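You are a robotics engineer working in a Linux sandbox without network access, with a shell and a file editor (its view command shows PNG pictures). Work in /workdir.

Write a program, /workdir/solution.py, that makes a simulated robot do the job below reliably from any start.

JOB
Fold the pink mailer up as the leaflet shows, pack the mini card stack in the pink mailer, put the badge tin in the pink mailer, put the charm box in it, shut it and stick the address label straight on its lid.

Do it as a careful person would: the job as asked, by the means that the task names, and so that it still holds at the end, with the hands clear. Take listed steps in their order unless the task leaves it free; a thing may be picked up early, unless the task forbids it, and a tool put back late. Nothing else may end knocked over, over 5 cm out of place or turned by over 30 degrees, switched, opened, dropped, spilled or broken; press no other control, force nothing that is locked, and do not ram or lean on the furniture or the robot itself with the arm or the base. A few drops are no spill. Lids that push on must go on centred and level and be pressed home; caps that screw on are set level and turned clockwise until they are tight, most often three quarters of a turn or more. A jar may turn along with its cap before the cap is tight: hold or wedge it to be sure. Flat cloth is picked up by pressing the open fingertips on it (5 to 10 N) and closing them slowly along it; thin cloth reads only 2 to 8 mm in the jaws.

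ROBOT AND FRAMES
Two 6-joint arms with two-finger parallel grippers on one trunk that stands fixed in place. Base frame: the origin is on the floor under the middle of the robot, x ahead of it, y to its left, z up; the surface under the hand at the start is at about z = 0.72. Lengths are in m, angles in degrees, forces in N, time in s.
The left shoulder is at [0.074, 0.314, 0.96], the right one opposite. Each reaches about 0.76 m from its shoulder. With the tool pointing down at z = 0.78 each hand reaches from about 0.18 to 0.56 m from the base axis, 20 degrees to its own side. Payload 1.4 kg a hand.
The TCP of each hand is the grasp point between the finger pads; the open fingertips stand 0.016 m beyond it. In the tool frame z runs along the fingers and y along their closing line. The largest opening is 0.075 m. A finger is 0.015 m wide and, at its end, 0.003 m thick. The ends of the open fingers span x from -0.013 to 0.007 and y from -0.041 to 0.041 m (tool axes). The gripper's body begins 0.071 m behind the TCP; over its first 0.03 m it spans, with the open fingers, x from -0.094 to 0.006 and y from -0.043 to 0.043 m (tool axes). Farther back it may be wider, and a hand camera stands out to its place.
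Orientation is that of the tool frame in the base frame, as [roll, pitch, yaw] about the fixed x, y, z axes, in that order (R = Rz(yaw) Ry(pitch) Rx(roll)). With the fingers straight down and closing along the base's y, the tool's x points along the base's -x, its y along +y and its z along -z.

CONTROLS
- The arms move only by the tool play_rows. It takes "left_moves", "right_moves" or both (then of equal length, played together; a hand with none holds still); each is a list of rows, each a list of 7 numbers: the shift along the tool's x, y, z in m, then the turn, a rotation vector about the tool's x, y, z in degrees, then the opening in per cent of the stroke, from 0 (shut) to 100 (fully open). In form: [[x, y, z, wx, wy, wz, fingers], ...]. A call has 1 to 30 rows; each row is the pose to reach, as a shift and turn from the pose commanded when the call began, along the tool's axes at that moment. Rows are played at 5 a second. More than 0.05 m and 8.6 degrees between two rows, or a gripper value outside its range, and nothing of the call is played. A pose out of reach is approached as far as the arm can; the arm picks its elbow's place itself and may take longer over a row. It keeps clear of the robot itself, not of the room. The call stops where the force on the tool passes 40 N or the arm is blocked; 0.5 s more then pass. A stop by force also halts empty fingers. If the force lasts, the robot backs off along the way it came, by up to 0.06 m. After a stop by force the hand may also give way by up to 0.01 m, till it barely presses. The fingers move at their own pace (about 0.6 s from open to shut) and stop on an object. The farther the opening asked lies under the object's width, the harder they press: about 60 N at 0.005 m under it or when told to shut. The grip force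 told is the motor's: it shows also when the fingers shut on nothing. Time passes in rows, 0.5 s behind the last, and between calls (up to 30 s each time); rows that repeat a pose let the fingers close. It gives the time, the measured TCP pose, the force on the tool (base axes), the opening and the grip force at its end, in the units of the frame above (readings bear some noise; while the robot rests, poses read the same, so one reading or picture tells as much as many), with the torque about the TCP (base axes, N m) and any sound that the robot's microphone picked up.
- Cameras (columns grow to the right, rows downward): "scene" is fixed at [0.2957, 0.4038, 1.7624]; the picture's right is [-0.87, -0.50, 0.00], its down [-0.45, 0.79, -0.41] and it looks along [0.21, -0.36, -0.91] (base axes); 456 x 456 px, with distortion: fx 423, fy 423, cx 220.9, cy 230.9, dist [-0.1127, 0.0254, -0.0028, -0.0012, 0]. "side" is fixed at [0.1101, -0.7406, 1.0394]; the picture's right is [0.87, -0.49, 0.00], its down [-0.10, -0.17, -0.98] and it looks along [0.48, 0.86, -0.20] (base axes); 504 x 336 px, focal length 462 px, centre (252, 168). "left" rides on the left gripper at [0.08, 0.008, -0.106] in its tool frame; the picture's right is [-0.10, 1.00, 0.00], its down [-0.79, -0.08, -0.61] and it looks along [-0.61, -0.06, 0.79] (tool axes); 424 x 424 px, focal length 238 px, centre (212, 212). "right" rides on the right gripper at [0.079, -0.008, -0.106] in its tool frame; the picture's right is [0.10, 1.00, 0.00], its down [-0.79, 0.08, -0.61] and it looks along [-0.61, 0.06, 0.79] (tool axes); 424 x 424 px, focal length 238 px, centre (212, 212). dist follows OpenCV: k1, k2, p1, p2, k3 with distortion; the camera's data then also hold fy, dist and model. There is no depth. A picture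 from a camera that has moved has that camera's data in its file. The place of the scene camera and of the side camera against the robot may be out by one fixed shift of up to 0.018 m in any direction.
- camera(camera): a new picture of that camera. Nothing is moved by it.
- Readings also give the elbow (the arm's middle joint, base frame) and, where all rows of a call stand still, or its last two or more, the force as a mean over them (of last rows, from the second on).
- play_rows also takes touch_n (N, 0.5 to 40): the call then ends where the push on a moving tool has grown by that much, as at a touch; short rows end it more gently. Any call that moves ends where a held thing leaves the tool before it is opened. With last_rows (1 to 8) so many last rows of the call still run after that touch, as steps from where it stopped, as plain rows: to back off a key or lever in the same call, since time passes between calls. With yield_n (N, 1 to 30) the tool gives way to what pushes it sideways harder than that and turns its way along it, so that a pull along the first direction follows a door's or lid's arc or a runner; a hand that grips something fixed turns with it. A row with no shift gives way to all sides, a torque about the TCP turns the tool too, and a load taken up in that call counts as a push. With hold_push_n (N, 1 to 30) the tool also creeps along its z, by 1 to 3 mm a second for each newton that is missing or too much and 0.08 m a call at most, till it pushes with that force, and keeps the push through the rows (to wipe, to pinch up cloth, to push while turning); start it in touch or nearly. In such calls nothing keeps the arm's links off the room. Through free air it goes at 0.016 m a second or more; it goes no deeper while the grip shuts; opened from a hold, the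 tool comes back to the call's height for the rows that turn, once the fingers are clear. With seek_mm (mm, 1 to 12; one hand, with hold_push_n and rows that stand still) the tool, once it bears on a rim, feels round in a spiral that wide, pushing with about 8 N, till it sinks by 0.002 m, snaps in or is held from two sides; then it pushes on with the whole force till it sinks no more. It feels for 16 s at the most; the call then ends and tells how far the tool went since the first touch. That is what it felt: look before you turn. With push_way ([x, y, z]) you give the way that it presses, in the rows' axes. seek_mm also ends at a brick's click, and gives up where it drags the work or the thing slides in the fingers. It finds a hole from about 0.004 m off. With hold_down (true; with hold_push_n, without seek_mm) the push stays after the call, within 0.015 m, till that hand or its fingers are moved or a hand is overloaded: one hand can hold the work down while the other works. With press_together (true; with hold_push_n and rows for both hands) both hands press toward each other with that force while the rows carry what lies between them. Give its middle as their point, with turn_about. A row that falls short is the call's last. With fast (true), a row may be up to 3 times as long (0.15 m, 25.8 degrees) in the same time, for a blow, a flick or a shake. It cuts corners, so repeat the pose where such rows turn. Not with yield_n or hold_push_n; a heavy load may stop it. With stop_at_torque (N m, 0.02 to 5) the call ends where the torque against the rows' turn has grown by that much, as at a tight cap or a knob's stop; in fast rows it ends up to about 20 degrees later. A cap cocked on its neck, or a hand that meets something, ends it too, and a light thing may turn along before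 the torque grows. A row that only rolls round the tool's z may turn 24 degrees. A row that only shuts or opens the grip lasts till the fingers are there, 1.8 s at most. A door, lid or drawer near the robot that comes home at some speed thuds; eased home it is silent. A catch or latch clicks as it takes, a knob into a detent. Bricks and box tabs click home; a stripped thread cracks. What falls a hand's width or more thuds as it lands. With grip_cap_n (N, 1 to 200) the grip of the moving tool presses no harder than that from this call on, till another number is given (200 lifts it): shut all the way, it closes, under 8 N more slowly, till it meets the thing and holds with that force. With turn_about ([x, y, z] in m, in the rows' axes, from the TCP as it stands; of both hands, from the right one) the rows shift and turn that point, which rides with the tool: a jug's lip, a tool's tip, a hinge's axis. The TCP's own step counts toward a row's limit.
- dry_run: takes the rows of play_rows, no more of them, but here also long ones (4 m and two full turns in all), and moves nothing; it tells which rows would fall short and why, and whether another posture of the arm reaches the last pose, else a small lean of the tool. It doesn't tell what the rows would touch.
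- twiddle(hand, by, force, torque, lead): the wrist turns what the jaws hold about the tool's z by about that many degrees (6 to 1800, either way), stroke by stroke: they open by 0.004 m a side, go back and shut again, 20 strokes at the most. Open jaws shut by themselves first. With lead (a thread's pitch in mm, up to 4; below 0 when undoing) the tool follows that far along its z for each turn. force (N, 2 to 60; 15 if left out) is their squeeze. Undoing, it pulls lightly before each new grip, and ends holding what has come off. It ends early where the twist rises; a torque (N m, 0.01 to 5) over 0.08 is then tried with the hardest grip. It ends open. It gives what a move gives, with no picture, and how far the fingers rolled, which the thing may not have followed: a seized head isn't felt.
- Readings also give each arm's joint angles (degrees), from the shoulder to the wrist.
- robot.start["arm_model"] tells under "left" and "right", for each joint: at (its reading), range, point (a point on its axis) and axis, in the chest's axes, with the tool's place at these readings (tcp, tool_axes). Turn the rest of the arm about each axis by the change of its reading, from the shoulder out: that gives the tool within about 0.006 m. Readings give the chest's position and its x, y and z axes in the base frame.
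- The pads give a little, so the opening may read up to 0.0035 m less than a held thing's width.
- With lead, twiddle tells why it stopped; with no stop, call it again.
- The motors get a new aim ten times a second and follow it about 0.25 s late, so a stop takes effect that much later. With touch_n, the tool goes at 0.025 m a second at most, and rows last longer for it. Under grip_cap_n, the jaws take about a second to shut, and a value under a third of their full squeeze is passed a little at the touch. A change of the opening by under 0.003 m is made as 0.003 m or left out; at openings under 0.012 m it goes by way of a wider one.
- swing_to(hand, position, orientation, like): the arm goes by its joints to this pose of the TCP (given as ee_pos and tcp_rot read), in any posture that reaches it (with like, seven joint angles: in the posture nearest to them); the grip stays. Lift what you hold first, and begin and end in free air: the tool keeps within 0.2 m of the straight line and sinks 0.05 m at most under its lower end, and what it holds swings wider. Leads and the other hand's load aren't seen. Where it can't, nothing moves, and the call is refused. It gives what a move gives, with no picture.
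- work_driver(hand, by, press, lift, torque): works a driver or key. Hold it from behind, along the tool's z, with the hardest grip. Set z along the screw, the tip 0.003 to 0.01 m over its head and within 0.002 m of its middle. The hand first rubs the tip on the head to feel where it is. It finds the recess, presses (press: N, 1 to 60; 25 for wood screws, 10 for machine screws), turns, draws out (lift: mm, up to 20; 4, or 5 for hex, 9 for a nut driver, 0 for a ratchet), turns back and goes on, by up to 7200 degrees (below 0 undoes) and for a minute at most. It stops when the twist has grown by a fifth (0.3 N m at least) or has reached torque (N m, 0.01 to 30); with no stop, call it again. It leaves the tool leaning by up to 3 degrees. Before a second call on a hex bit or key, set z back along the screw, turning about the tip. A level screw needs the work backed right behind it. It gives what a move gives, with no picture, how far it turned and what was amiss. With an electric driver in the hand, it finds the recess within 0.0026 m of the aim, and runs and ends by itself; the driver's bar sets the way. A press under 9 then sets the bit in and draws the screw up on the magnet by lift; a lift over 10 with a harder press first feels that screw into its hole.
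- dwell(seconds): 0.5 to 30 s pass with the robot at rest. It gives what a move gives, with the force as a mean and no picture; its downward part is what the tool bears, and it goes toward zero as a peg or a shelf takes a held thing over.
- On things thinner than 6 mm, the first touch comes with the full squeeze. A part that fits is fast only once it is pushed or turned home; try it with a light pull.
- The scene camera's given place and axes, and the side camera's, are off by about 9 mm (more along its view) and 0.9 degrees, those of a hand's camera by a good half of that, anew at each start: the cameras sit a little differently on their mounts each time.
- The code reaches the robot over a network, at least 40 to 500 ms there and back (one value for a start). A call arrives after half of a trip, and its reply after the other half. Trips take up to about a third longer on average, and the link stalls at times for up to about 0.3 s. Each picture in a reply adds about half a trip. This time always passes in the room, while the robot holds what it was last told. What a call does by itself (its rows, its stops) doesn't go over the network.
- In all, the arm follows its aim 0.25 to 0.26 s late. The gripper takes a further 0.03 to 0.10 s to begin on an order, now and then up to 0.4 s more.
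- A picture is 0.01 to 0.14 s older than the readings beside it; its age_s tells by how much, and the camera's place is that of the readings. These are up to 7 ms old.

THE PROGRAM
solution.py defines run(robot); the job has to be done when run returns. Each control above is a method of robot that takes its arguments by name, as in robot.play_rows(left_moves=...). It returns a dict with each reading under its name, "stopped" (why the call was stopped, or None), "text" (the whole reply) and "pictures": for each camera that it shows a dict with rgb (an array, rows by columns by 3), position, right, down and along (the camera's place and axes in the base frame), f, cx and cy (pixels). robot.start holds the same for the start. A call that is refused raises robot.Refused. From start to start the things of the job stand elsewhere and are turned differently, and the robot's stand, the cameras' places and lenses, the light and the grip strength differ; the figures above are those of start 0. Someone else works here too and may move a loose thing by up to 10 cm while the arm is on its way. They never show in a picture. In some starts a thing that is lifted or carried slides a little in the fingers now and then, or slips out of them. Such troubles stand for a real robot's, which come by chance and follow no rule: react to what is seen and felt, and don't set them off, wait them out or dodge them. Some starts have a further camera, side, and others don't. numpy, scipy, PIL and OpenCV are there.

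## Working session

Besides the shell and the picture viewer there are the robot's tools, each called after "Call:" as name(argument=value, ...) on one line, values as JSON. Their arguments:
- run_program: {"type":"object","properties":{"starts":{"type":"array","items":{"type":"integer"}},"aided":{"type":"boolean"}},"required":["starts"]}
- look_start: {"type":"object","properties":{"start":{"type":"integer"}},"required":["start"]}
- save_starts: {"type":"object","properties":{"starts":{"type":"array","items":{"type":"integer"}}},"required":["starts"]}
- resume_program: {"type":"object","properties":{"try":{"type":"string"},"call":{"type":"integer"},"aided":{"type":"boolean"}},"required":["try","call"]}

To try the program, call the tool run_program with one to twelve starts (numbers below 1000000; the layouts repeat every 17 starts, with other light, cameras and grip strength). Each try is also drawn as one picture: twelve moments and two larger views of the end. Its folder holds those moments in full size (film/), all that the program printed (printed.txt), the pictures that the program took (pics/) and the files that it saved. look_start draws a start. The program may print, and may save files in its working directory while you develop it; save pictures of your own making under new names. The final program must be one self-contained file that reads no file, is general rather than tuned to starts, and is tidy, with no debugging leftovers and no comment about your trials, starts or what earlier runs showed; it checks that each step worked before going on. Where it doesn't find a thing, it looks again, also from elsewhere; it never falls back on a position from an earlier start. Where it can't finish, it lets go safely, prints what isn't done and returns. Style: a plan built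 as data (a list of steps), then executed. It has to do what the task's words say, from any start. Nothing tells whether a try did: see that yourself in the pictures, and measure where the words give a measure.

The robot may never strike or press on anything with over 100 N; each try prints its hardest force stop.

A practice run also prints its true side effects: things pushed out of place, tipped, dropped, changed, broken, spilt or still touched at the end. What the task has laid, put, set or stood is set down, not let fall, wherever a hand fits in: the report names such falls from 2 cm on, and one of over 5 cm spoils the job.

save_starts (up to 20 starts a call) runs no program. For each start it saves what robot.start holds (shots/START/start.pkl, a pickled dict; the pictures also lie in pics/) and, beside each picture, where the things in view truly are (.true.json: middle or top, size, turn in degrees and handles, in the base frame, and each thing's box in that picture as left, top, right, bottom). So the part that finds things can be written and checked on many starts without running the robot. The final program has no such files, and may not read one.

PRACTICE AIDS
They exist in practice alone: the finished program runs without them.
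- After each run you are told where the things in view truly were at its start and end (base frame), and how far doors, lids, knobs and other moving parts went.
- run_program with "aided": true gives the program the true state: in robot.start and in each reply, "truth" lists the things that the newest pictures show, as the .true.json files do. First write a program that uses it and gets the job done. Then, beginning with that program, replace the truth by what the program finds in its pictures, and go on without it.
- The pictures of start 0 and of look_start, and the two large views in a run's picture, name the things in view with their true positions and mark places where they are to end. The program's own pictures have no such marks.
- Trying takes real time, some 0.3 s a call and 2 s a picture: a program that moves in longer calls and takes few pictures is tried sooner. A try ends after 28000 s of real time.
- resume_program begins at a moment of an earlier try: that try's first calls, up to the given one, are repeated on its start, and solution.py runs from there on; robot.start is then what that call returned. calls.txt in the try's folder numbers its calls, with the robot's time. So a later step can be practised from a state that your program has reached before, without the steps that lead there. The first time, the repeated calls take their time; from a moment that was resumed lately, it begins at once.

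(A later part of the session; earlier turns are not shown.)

```bash
cd /workdir && cat src/e_fold.py src/x_dev.py src/y3.py
```

```text
# ---------------------------------------------------------------- folding

def settled(angle, seconds=0.0):
    """The angle that a crease springs back to after it was held at this one."""
    return max(angle - 7, 0) * (0.68 - 0.18 * np.exp(-seconds / 11))


def chain(side, outer=0.0, bend=0.0):
    """Hinge angles of a side's outer wall, wall top and inner wall."""
    return {f"{SIDE[side]} outer wall": outer, f"{SIDE[side]} wall top": bend / 2, f"{SIDE[side]} inner wall": bend / 2}


def fingertip(finger=0, opening=0.0):
    """The end of one finger (+1 or -1 along the closing line) or of both, in the tool's frame."""
    return FINGERTIP + vec(0, finger * (opening / 2 + 1.5), 0)


def touching(attitudes, mailer, panel, spot, face=-1, finger=0, opening=0.0):
    """Poses in which a finger lies against a panel's outer (-1) or inner (+1) face with its tip at a spot.

    Also tells how far each tip stands off the face because the finger meets the panel's edge first.
    """
    frame = mailer.frames()[panel]
    poses = placed(attitudes, apply(frame, vec(*spot, 0)), fingertip(finger, opening))
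    centres, radii = gripper_balls(opening, 0)
    own = (BEHIND_TIP[:len(radii)] < 65) & (finger * centres[:, 1] >= 0)
    local = apply(inv(frame) @ poses, centres[own])
    off = np.where(beside(panel, local) < radii[own] / 2, radii[own] - face * local[..., 2], 0).max(-1)
    return shift(*np.outer(face * frame[:3, 2], off + CARD / 2)) @ poses, off


def skimming(attitudes, point, finger=0, opening=0.0):
    """Poses with a fingertip over this point and the finger's lowest part at its height."""
    poses = placed(attitudes, point, fingertip(finger, opening))
    centres, radii = gripper_balls(opening, 0)
    end = (BEHIND_TIP[:len(radii)] < 12) & (finger * centres[:, 1] >= 0)
    return shift(z=point[2] - (apply(poses, centres[end])[..., 2] - radii[end]).min(-1)) @ poses


def aside(mailer, side, poses):
    """A cost that keeps a hand's body on its own side of the mailer."""
    return -0.01 * side * apply(inv(mailer.pose) @ poses, vec(-30, 0, -130))[..., 1]


def pinning(mailer, side, panel, spots, opening):
    """Poses in which the fingertips pin a lying panel to the table, and what speaks against each."""
    if opening:
        fin, lean = grid(range(0, 360, 15), range(-50, 51, 10))
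        attitudes = attitude(fin, fin, lean)
    else:
        attitudes = ATTITUDES[-ATTITUDES[:, 2, 2] > cos(50)]
    attitudes = flat_pose(0, 0, heading_of(mailer.pose), 0) @ attitudes
    down = np.concatenate([skimming(attitudes, mailer.point(panel, *spot, CARD / 2), 0, opening) for spot in spots])
    tips = apply(inv(mailer.frames()[panel]) @ down, [fingertip(finger, opening) for finger in (1, -1)])
    off = np.where(beside(panel, tips).max(1) > -9, np.inf, 0)
    return down, off + 3 * aside(mailer, side, down) + 8 * (1 + down[:, 2, 2])


def holding(cell, side, panel, spots, work=(), states=(), opening=0.0, force=15.0):
    """Where a hand can pin a panel to the table, out of the way of the other hand's coming work."""
    down, cost = pinning(cell.mailer, side, panel, spots, opening)
    pin = Stage(down, opening, cell.mailer, (panel,), 0.0, wrench(-force * UP), ALONE)
    stages = [pin._replace(cost=cost), Stage(down @ shift(z=-40), opening, cell.mailer, other=ALONE)]
    stages += [pin._replace(mailer=state) for state in states]
    stages += [pin._replace(mailer=stage.mailer, other=(cell.arms[-side].solve(stage.poses)[0], stage.opening, stage.force))
               for stage in work]
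    return cell.choose(side, stages)[0]


def hold(cell, side, stage):
    down = stage.poses
    cell.travel(side, down @ shift(z=-40), stage.opening)
    rows = cell.track(side, [Way(shift(z=8) @ down)], 12)
    rows += cell.track(side, [Way(down), Way(None, None, stage.force)], 4, rows)
    cell.play({side: rows})


def lift_off(cell, side):
    """Take the push away and back off along the fingers."""
    cell.move(side, Way(None), Way(cell.arms[side].target @ shift(z=-40)), pace=15)


def crease(cell, side, hinge, approach, push, spots, seconds, held=180):
    """Push a panel round its hinge while the other hand holds the base, and ease it back."""
    mailer = cell.mailer
    work = picks(approach + push, cell.thread(side, approach + push))
    steadied = [stage for stage in work if stage.mailer.angles[hinge] <= held]
    hold(cell, -side, holding(cell, -side, "base", spots, steadied))
    cell.travel(side, work[0].poses, work[0].opening)
    cell.follow(side, work[1:len(approach)], pace=8)
    cell.trace("in", side)
    cell.follow(side, steadied[len(approach):], pace=9)
    if len(steadied) < len(work):
        cell.mailer = steadied[-1].mailer
        cell.trace("held", side)
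        lift_off(cell, -side)
        cell.park(-side)
        cell.follow(side, work[len(steadied):], pace=9)
    cell.wait(seconds)
    cell.trace("far", side, SIDE[side])
    rest = settled(work[-1].mailer.angles[hinge], seconds + 2)
    back = [stage for stage in work[:len(approach) - 1:-1] if stage.mailer.angles[hinge] > rest - 25]
    cell.follow(side, back[1:], pace=12)
    cell.mailer = mailer.folded({hinge: rest})


def gripping(frame, out, along, tilt, flip):
    """Poses that grip a panel with the fingertips at a spot, from its free edge, turned by `tilt` in its plane."""
    return frame @ shift(out, along) @ turn(2, tilt) @ turn(1, -90) @ turn(2, 90 * flip) @ shift(*-FINGERTIP)


def between(start, goal, share):
    """A pose on the table part of the way from one to another."""
    return flat_pose(*(start + (goal - start) * share)[:2, 3], heading_of(start) + wrap(heading_of(goal) - heading_of(start)) * share)


def slide(cell, side, goal, force=6.0):
    """Press on the base with the open fingers and draw the mailer over the table."""
    mailer = cell.mailer
    down, cost = pinning(mailer, side, "base", [(x, side * y) for x in (0, 25) for y in (0, 30)], 70)
    states = [mailer.folded({}, between(mailer.pose, goal, share)) for share in np.linspace(0, 1, 4)]
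    stages = [Stage(state.pose @ inv(mailer.pose) @ down, 70, state, ("base",), cost / 4) for state in states]
    stages = cell.choose(side, stages + [Stage(stages[i].poses @ shift(z=-40), 70, states[i]) for i in (0, -1)])
    hold(cell, side, stages[0]._replace(force=wrench(-force * UP)))
    cell.trace("down", side, "scene")
    cell.move(side, *[Way(stage.poses, None, wrench(-force * UP)) for stage in stages[1:4]], pace=10)
    cell.trace("slid", side, "scene")
    lift_off(cell, side)
    cell.mailer = states[-1]


def prying(mailer, panel, alongs, pin, rock=32):
    """Stages in which one finger pins the card behind a crease while the other grips the panel's edge and takes it up."""
    reach, start = PANELS[panel].outline[:, 0].max(), mailer.angles[panel]
    hinge = mailer.folded({panel: 0}).frames()[panel]
    fin, along, nod = grid((90, -90), alongs, range(-40, 41, 10))
    behind = min(OPEN - reach - 3, 14)

    def stage(tilt, gripped=False, height=0.0, force=pin, share=1.0):
        angle = start + max(tilt, 0) * (1 + behind / reach) * gripped
        width = reach * cos(angle - tilt) + behind * cos(tilt) - 3 if gripped else OPEN
        pivot = hinge @ shift(-behind, along, CARD / 2 + height)
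        poses = pivot @ turn(1, -tilt) @ shift(width / 2 + 3, 0, 6 * np.abs(sin(nod))) @ turn(0, nod) @ attitude(fin) @ shift(*-FINGERTIP)
        load = wrench(-force * UP, share * (pivot[:, :3, 3] - apply(poses, FINGERTIP)))
        return Stage(poses, reach * cos(start) - 4 if gripped else OPEN, mailer.folded({panel: angle}), (panel, PANELS[panel].parent),
                     np.abs(nod) / 30, load)

    return ([stage(-2, height=height, force=0) for height in (45, 18, 0)] + [stage(-2, share=0), stage(-2, True, share=0.6)]
            + [stage(tilt, True) for tilt in (rock / 2, rock)] + [stage(rock), stage(rock / 2, height=25, force=0)])


def level(cell, side, stage):
    """Press both open fingertips down; tells how the planned poses must be moved to lie as the fingers found the work."""
    arm, correction = cell.arms[side], np.eye(4)
    ends = [fingertip(finger, stage.opening) for finger in (1, -1)]
    for _ in range(2):
        cell.move(side, Way(correction @ stage.poses, None, stage.force), pace=4)
        planned = apply(stage.poses, ends)
        rise = apply(arm.pose, ends)[:, 2] - planned[:, 2]
        line = planned[0] - planned[1]
        tilt = unit(np.cross(line, UP)) * atan(rise[0] - rise[1], np.linalg.norm(line))
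        correction = shift(z=rise.mean()) @ about(planned.mean(0), pose_of(np.r_[0, 0, 0, tilt]))
        say("   level", rise)
    return correction


def pry(cell, side, panel, alongs, least, squeeze, pin, rock=32, pace=9, tries=4):
    """Pry a flat panel up, again and again, until it stays open by an angle."""
    variant = cell.best(side, prying(cell.mailer, panel, alongs, pin, rock))
    cell.travel(side, picks(prying(cell.mailer, panel, alongs, pin, rock), variant)[0].poses, OPEN)
    for attempt in range(tries + 1):
        cell.follow(side, picks(prying(cell.mailer, panel, alongs, pin, rock), variant)[1:2], pace=12)
        look(cell, side, [span(panel, 0, 35)] * (attempt > 0))
        if cell.mailer.angles[panel] >= least or attempt == tries:
            break
        work = picks(prying(cell.mailer, panel, alongs, pin, rock), variant)
        cell.follow(side, work[2:3], pace=5)
        correction = level(cell, side, work[3])
        work = [stage._replace(poses=correction @ stage.poses) for stage in work]
        cell.follow(side, work[3:4], pace=5)
        cell.move(side, Way(None, work[4].opening, work[4].force), pace=9, grip_cap_n=squeeze)
        cell.trace("in %.0f" % work[4].opening, side)
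        cell.follow(side, work[5:7], pace=pace, fast=pace > 9, rest=1)
        cell.trace("up", side, SIDE[side])
        cell.follow(side, work[7:8], pace=3, grip_cap_n=200)
        cell.follow(side, work[8:], pace=12)
    cell.follow(side, picks(prying(cell.mailer, panel, alongs, pin, rock), variant)[:1], pace=15)
    if cell.mailer.angles[panel] < least:
        raise Trouble(f"the {panel} does not come up")


def paging(mailer, side, top):
    """Stages that take the lid by a wing and turn it over like a page; the card may swivel in the fingers."""
    wall, wing = "back wall", f"{SIDE[side]} lid wing"
    tilt, bend, flip = grid(range(-50, 51, 10), range(0, 50, 8), (1, -1))
    start, ajar = mailer.angles[wall], mailer.angles[wing]

    def stage(angle, opening=0.0):
        state = mailer.folded({wall: angle, "lid": 0})
        poses = gripping(state.frames()["lid"] @ PANELS[wing].hinge @ turn(1, -bend), 28, -side * 52, side * tilt, flip)
        return Stage(poses, opening, state, (wing, "lid"), (bend / 25) ** 2 + (tilt / 50) ** 2, other=ALONE)

    taken = stage(start, 24)
    entry = placed(taken.poses, mailer.point(wing, 60, -side * 56) + vec(0, 0, max(20 - ajar, 0) / 3))
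    return ([taken._replace(poses=shift(z=30) @ entry, touches=()), taken._replace(poses=entry), taken],
            [stage(angle) for angle in np.linspace(start, top, 11)])


def raise_back_wall(cell, side=LEFT, top=127):
    mailer = cell.mailer
    work = paging(cell, side, top)
    cell.travel(side, work[0].poses, 50)
    cell.follow(side, work[1:3])
    cell.trace("at", side, SIDE[side])
    cell.move(side, Way(None, 0), rest=2)
    cell.trace("grip", side, "scene")
    for i in (4, 7, 10):
        cell.follow(side, work[i:i + 3], pace=12)
        cell.trace("turn", side, "scene")
    cell.wait(20)
    cell.trace("far", side, SIDE[side])
    cell.follow(side, work[-2:-5:-1], pace=14)
    cell.move(side, Way(None, 40), Way(cell.arms[side].target @ shift(z=-50)), pace=15)
    cell.mailer = mailer.folded({"back wall": settled(top, 22)})


def raise_front_wall(cell, side=RIGHT):
    """Get the fingertips under the front wall's edge and carry it over the base."""
    mailer, wall = cell.mailer, "front wall"
    attitudes = flat_pose(0, 0, heading_of(mailer.pose), 0) @ ATTITUDES
    tilt, y = mailer.angles[wall], side * 50
    edge = -HALF_DEPTH - 62.5 * cos(tilt)
    ramps = attitudes[attitudes[:, :3, 2] @ mailer.pose[:3, 0] > sin(30)]
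    approach = [Stage(skimming(ramps, apply(mailer.pose, vec(edge + x, y, z))), 0, state, other=ALONE)
                for x, z, state in ((-18, 35, mailer), (-14, 1, mailer), (6, 1, mailer.folded({wall: tilt + 10})))]
    push = []
    for angle, out in ((tilt + 14, 53), (48, 50), (64, 47), (80, 45), (98, 45), (114, 45), (130, 45), (146, 45), (162, 45)):
        state = mailer.folded({wall: angle})
        poses, off = touching(attitudes, state, wall, (out, -y))
        push.append(Stage(poses, 0, state, (), off ** 2 / 12 + aside(mailer, side, poses) + np.where(off > 16, np.inf, 0), other=ALONE))
    crease(cell, side, wall, approach, push, [(x, -side * y) for x in (0, 15, 30) for y in (45, 72)], 2, 115)


def fold_ear(cell, side, end):
    mailer, ear = cell.mailer, f"{SIDE[side]} {END[end]} ear"
    attitudes = flat_pose(0, 0, heading_of(mailer.pose), 0) @ ATTITUDES
    along, now = -side * end * 20, mailer.angles[ear]
    approach = [Stage(placed(attitudes, mailer.point(ear, out, along + up * np.sign(along), -depth)), 0, mailer, other=ALONE)
                for out, up, depth in ((42, 12, 28), (34, 0, 16))]
    push = []
    for angle in np.linspace(now + 10, 160, 8):
        state = mailer.folded({ear: angle})
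        poses, off = touching(attitudes, state, ear, (32, along))
        push.append(Stage(poses, 0, state, (), off ** 2 / 12 + aside(mailer, side, poses) + np.where(off > 12, np.inf, 0), other=ALONE))
    crease(cell, side, ear, approach, push, [(x, -side * y) for x in (-15, 0, 15) for y in (25, 50)], 1)
# ---- development only
import os, pickle, sys, time
np.set_printoptions(precision=1, suppress=True, linewidth=200)
OUT=open('out.txt','w')
def say(*a): print(*a,file=OUT); OUT.flush()
START=int(os.getcwd().split('start')[-1]) if 'start' in os.getcwd() else 0
CAL={6:{LEFT:[.2,.3,.3,2.9,-.1,1.8,17.6,2.9,-5,-.3,-.9,-.1],RIGHT:[-.9,.2,0,.9,-2,-2.8,3.9,2.9,-3.4,.1,-.8,-.2]}}
short=lambda n:''.join(w[0] for w in n.split())
LONG={short(n):n for n in PANELS}
def ang(**a): return {LONG[k]:v for k,v in a.items()}
KEEP=None
class Dev(Cell):
    n=0; t=0; G=np.eye(4); step=None
    def __init__(s,robot):
        s.mock=type(robot).__name__=='Sim'; s.truth={}
        if s.mock: globals().update(JOINT_SAG=np.zeros(6),JOINT_PLAY=np.zeros(6))
        if robot.start['time_s']>1 and not s.mock:
            import glob
            for f in sorted(glob.glob(f'/workdir/runs/*_start{START}/ck_*.pkl'),reverse=True):
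                d=pickle.load(open(f,'rb'))
                if abs(d['t']-robot.start['time_s'])<.01: break
            else: raise SystemExit('no checkpoint')
            blank=pickle.load(open(f'/workdir/shots/{START%17}/start.pkl','rb')); Cell.__init__(s,type('R',(),{'start':blank})); s.robot=robot
            arms=d.pop('arms'); m=d.pop('mailer'); s.blocks={k:Block(*v) for k,v in d.pop('blocks').items()}; s.__dict__.update(d); s.mailer=Mailer(*m); say('resumed',f,s.step)
            for k in SIDE: s.arms[k].__dict__.update(arms[k])
        else: Cell.__init__(s,robot)
        s.note(robot.start)
    def checkpoint(s,step):
        s.step=step
        if s.mock: return
        s.wait(.5); d={k:v for k,v in s.__dict__.items() if k not in('robot',)}
        d.update(arms={k:a.__dict__ for k,a in s.arms.items()},mailer=(s.mailer.pose,s.mailer.angles),blocks={k:(b.pose,b.size) for k,b in s.blocks.items()})
        pickle.dump(d,open(f'ck_{s.n:04d}.pkl','wb')); say(f'CHECKPOINT #{s.n} t{s.t:.0f} {step}')
    def looked(s,p,m,a,doubts):
        t=s.true_mailer(); d=six_of(inv(t.pose)@m.pose)
        say(f'   look #{s.n} {len(a)} {a.mean() if len(a) else 0:.2f} d{d} moved{six_of(inv(s.mailer.pose)@m.pose)[[0,1,5]]} ±{doubts["pose"]:.1f} '+' '.join(f"{short(n)}={m.angles[n]:.0f}±{v:.0f}({t.angles[n]:.0f})" for n,v in doubts.items() if n!='pose' and(v>1.5 or abs(m.angles[n]-t.angles[n])>2 or abs(m.angles[n]-s.mailer.angles[n])>2)))
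        im=p.rgb.copy(); im[p.hidden>0]=im[p.hidden>0]*.8+(0,0,30); im=cv2.resize(im.astype('uint8'),None,fx=1.5,fy=1.5,interpolation=cv2.INTER_CUBIC)[...,::-1].copy()
        e=visible_edges(p,m); o,c=edge_offsets(p,e,3)
        for q,oo,cc in zip(e.pixels,o,c): cv2.circle(im,tuple(int(v) for v in ((q+.5)*1.5-.5)*8),9,(0,160,0) if cc>.4 and abs(oo)<1.5 else (0,255,255) if cc>.4 else (0,0,255),-1,cv2.LINE_AA,3)
        cv2.imwrite(f'look_{s.n:04d}.jpg',im); pickle.dump(dict(rgb=p.rgb.astype('uint8'),hidden=np.packbits(p.hidden>0),pose=p.pose,focal=p.focal,centre=p.centre,distortion=p.distortion,guess=(s.mailer.pose,s.mailer.angles),found=(m.pose,m.angles),true=(t.pose,t.angles)),open(f'look_{s.n:04d}.pkl','wb'))
    def note(s,r):
        s.fresh=set()
        for t in r.get('truth') or []: n=t['name'].replace('pink mailer ',''); s.truth[n]=t; s.fresh.add(n)
        s.t=r.get('time_s',s.t)
    def call(s,c,**k):
        r=Cell.call(s,c,**k); s.n+=1; s.note(r)
        if TEXT: say('TEXT',s.n,[k for k in r if not k.startswith(('left_','right_'))],[l for l in r['text'].split('\n') if not l.startswith(('left_','right_','chest','time_s'))])
        if r.get('sound'): say('   SOUND #%d'%s.n,r['sound'])
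        if r.get('stopped') or any('out of reach' in k for k in r): say('   STOP #%d'%s.n,r.get('stopped'),[r[k] for k in r if 'out of reach' in k])
        return r
    def true_mailer(s):
        m=s.truth['pink mailer']; return Mailer(s.G@flat_pose(1000*m['centre'][0],1000*m['centre'][1],m['yaw']+90),{n:t['now'] for n,t in s.truth.items() if n in PANELS})
    def cheat(s,*cams):
        for c in cams: s.call('camera',camera=c)
        s.mailer=s.true_mailer()
        l=s.truth.get('address label')
        if l and 'feeder' not in s.blocks: s.blocks['feeder']=Block(flat_pose(1000*l['centre'][0],1000*l['centre'][1],l['yaw']+90)@shift(32,0,38),(144,118,76))
    def show(s,tag,side=None,cam=None,pt=FINGERTIP):
        if cam: s.call('camera',camera=cam)
        m=s.truth['pink mailer']; o=f'#{s.n} t{s.t:.0f} {tag}'
        if side:
            a=s.arms[side]; B=inv(s.mailer.pose); o+=f' tip{apply(B@a.pose,pt)} err{apply(B@a.pose,pt)-apply(B@a.target,pt)} F{B[:3,:3]@a.load} w{a.width:.1f} lag {np.linalg.norm(six_of(inv(a.reading)@a.command).reshape(2,3),axis=1).round()}'
        say(o,'|',np.array(m['centre'])*1000,round(m['yaw']+90,1),m['tilt'],' '.join(f"{short(n)}{'' if n in s.fresh else '~'}={t['now']:.{0 if abs(t['now'])>9 else 1}f}" for n,t in s.truth.items() if 'now' in t and abs(t['now'])>.45))
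    def best(s,side,stages): return s.planned(Cell.best,side,stages)
    def thread(s,side,stages,alike=0): return s.planned(Cell.thread,side,stages,alike)
    def route(s,side,goal,opening):
        t=time.time(); r=Cell.route(s,side,goal,opening)
        if VERBOSE and time.time()-t>1.5: say(f'   route {SIDE[side]} {time.time()-t:.1f}s',len(r))
        return r
    def planned(s,f,side,stages,*a):
        t=time.time()
        try: r=f(s,side,stages,*a)
        except Trouble:
            say('   NO WAY',SIDE[side])
            for j,st in enumerate(stages):
                q,room=s.arms[side].solve(st.poses); k=(room>1)&np.isfinite(st.cost)
                if not k.any(): say('    ',j,'unreachable',room.max().round(1)); continue
                M=s.margins(side,q[k],pick(st,k)); w=np.min(list(M.values()),0); i=w.argmax(); say('    ',j,'reach',k.sum(),'free',(w>-12).sum(),{n:round(v[i]) for n,v in M.items() if v[i]<0})
            raise
        if VERBOSE:
            w={}; rooms=[]; A=[]
            for j,st in enumerate(picks(stages,r)):
                q,room=s.arms[side].solve(st.poses); rooms.append(room)
                for n,v in s.margins(side,q,st).items():
                    if v<w.get(n,(-1,))[0]: w[n]=(round(float(v)),j)
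                R=(inv(flat_pose(0,0,heading_of(s.mailer.pose)))@st.poses)[:3,:3] if s.mailer else st.poses; tw,ln=atan(R[1,2],R[0,2]),np.degrees(np.arccos(np.clip(-R[2,2],-1,1))); U=inv(attitude(0,tw,ln))[:3,:3]@R
                a=f'{wrap(-atan(U[1,0],U[0,0])):.0f}/{tw:.0f}/{ln:.0f}'
                if VERBOSE>2: say('     ',j,q.round(0),room.round(0),a)
                if not A or A[-1]!=a: A.append(a)
            say(f'   {f.__name__} {SIDE[side]} {time.time()-t:.1f}s room {min(rooms):.0f} effort {s.effort:.0f}',w,' '.join(A if VERBOSE>1 else A[:1]+A[1:][-1:]))
        return r
    def observe(s,tag='',*a,**k):
        if not s.mock: s.call('camera',camera='scene')
        guess=s.mailer; true=s.true_mailer()
        s.mailer=Mailer(true.pose,{**(guess.angles if guess else {}),**{n:a for n,a in true.angles.items() if n in s.fresh}}); s.show(tag)
    def trace(s,tag,side=None,cam=None,pt=FINGERTIP):
        if VERBOSE: s.show(tag,side,None if s.mock else cam,pt)
    def begin(s):
        if s.step: return
        s.cheat()
        if s.mock and not CALIBRATE: s.park(LEFT); s.park(RIGHT); return
        calibrate(s); s.G=s.mailer.pose@inv(s.true_mailer().pose)
        for b in s.blocks.values(): b.pose=s.G@b.pose
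        say('L',s.arms[LEFT].errors,'\nR',s.arms[RIGHT].errors,'\nG',six_of(inv(s.true_mailer().pose)@s.G@s.true_mailer().pose)); s.checkpoint('calibrated')
VERBOSE=1; TEXT=0; CALIBRATE=0
def run(robot):
    import traceback
    c=Dev(robot)
    try: main(c)
    except Exception: say(''.join(traceback.format_exc().splitlines(True)[-7:]))
def main(c):
    c.begin(); P,N,pace,rock={6:(12,22,9,34),15:(8,18,20,36),10:(12,20,20,36),14:(5,14,14,36)}[START%17]
    pry(c,RIGHT if START%17!=10 else LEFT,'front wall',(-50,-25,25,50),20,P,N,rock,pace,3)
```

```bash
cd /workdir && cat dev/m.sh dev/mk2.py dev/plan.py dev/f1.py dev/o.sh; ls v | head -80; ls runs/038_start6; cat runs/038_start6/out.txt
```

```text
#!/bin/bash
cd /workdir; python3 dev/loc2.py "$@" 2>&1 | grep -v '^  File\|^    [a-z~^]\|^ *[~^]\|^Traceback' | sed 's/ 721.4\]/]/; s/ 0\.0 / /' | cut -c1-${W:-230}
import sys,os
d=os.path.dirname(os.path.abspath(__file__))+'/../src/'
def source(extra): return '\n\n'.join(open(d+f).read() for f in sorted(x for x in os.listdir(d) if x[0]<'x' and x.endswith('.py'))+list(extra))
if __name__=='__main__': open(d+'../solution.py','w').write(source(sys.argv[1:]))
"""planner-only harness: G, cell = setup(layout)"""
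import sys,os,pickle,time; sys.path.insert(0,os.path.dirname(__file__))
import numpy as np
from mk2 import source
def load(*files):
    G={'__name__':'sol'}; open('/tmp/sol.py','w').write(source(files)); exec(compile(source(files),'/tmp/sol.py','exec'),G); return G
class R:
    def __init__(s,l): s.start=pickle.load(open(f'/workdir/shots/{l}/start.pkl','rb'))
def fmap(G,f,xs=(330,360,390,420,450),ys=(50,0,-50,-100,-150,-200),azs=(-25,-10,5,20,35),angles={}):
    c=G['Cell'](R(6)); print('      '+' | '.join(f'az {a:<{3*len(ys)-4}}' for a in azs)); print('      '+' | '.join(' '.join('%2d'%(abs(y)//10) for y in ys) for a in azs))
    for x in xs:
        o=[]
        for az in azs:
            row=[]
            for y in ys:
                c.mailer=G['Mailer'](G['flat_pose'](x,y,az),angles)
                try: row.append('%2d'%min(99,f(c)))
                except G['Trouble']: row.append(' .')
            o.append(' '.join(row))
        print(f'x {x} '+' | '.join(o))
def room(c,side,stages): return min(c.arms[side].solve(s.poses)[1] for s in stages)
from plan import *
G=load(); globals().update({k:v for k,v in G.items() if k!='__name__'})
def pr(side,panel,alongs,pin,rock):
    def f(c):
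        c.best(side,[s._replace(other=ALONE) for s in prying(c.mailer,panel,alongs,pin,rock)]); return c.effort
    return f
K=dict(xs=(300,330,360,390,420),azs=(-25,-10,0,10,25))
for n,f in [('fw R',pr(RIGHT,'front wall',(-70,-50,-25,25,50,70),19,36)),('lw L',pr(LEFT,'left lid wing',(-58,),13,34)),('liw L',pr(LEFT,'left inner wall',(-25,0,25),15,34)),('riw R',pr(RIGHT,'right inner wall',(-25,0,25),15,34))]:
    print(n); fmap(G,f,**K)
#!/bin/bash
# o.sh RUN [grep]
cd /workdir; for d in runs/$1_*; do echo "== $d"; grep -v "   best \|   thread " $d/out.txt | grep -E "${2:-.}" | sed 's/ 72[12]\.[0-9]\]/]/; s/ 0\.0 / /' | cut -c1-${W:-190}; done
a.png
b.png
c.png
lay.png
calls.txt
ck_0050.pkl
film
film.png
look_0054.jpg
look_0054.pkl
look_0066.jpg
look_0066.pkl
look_0078.jpg
look_0078.pkl
look_0090.jpg
look_0090.pkl
out.txt
pics
printed.txt
solution.py
   misfits [0.2 1.1 1.5 1.8 2.6 3.5 1.7 1.9 0.8 2.2 2.  1.3 1.9 3.3 1.3 0.2]
L [-0.4  1.3 -0.7  3.7 -0.4  1.4  3.1  1.5 -4.7 -0.2 -1.6  0.1 -0.9  0.9  6.   0.5  0.1 -0.2] 
R [-0.5  1.4 -0.3  1.  -1.9 -2.8 -2.5  1.5 -2.   0.6 -1.5 -0.1 -5.4  1.8  7.7  0.9  0.1  0.2] 
G [-8.9  0.3  0.   0.   0.   0.5]
CHECKPOINT #50 t110 calibrated
   best right 0.1s room 10 {} 90/0/2 90/180/17
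   look #54 92 0.91 d[ 0.5  1.5 -0.2 -0.2 -0.1  0.1] moved[0.5 1.5 0.1] ±0.4 
   level [-1.6 -1.3]
   level [-1.8 -1.5]
#59 t123 in 58 tip[-84.  -54.6   0.1] err[-0.8 -3.7  0.1] F[ 1.1  2.3 22.5] w65.4 lag [63.  8.] | [375.  35. 722.] -8.0 0 
#61 t126 up tip[-80.9 -55.2  21.6] err[-8.4 -5.1 -0.2] F[-0.  -0.6 18.8] w59.4 lag [59.  3.] | [376.  35. 722.] -8.0 0 fw=10
   look #66 65 0.86 d[ 0.7  1.9  0.3 -0.2 -0.1 -0. ] moved[-2.8 -0.  -0.2] ±0.6 fw=10±3(10)
   level [-2.  -1.4]
   level [-2.5 -1.9]
#71 t140 in 58 tip[-83.6 -53.   -0.7] err[-0.4 -2.1 -0.2] F[ 1.2  1.5 22.6] w66.6 lag [64.  8.] | [373.  35. 722.] -8.0 0 fw=10 row=0.5
#73 t142 up tip[-79.5 -54.7  21.2] err[-7.8 -4.7  0.3] F[ 1.1  3.4 17.9] w58.5 lag [59.  2.] | [376.  35. 721.] -8.0 0 fw=46
   look #78 53 0.86 d[-0.4  1.2  0.7 -0.2 -0.  -0.4] moved[-1.1 -0.7 -0.3] ±0.7 fw=17±3(18)
   level [-2.5 -1.8]
   level [-2.5 -1.8]
#83 t156 in 56 tip[-83.2 -54.   -1.1] err[ 0.  -3.1 -0.7] F[ 1.3  1.3 22.6] w68.2 lag [63.  8.] | [373.  35. 721.] -8.0 0 fw=18 row=0.5
#85 t158 up tip[-80.8 -55.6  20. ] err[-10.1  -5.5  -0.2] F[ 0.1 -0.6 17.6] w56.1 lag [58.  3.] | [371.  35. 721.] -9.0 0 fw=57 row=0.5
   look #90 45 0.84 d[ 0.6  1.6  0.6 -0.1 -0.1  0.2] moved[-4.  -0.3 -0.4] ±1.0 fw=22±3(23)
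```

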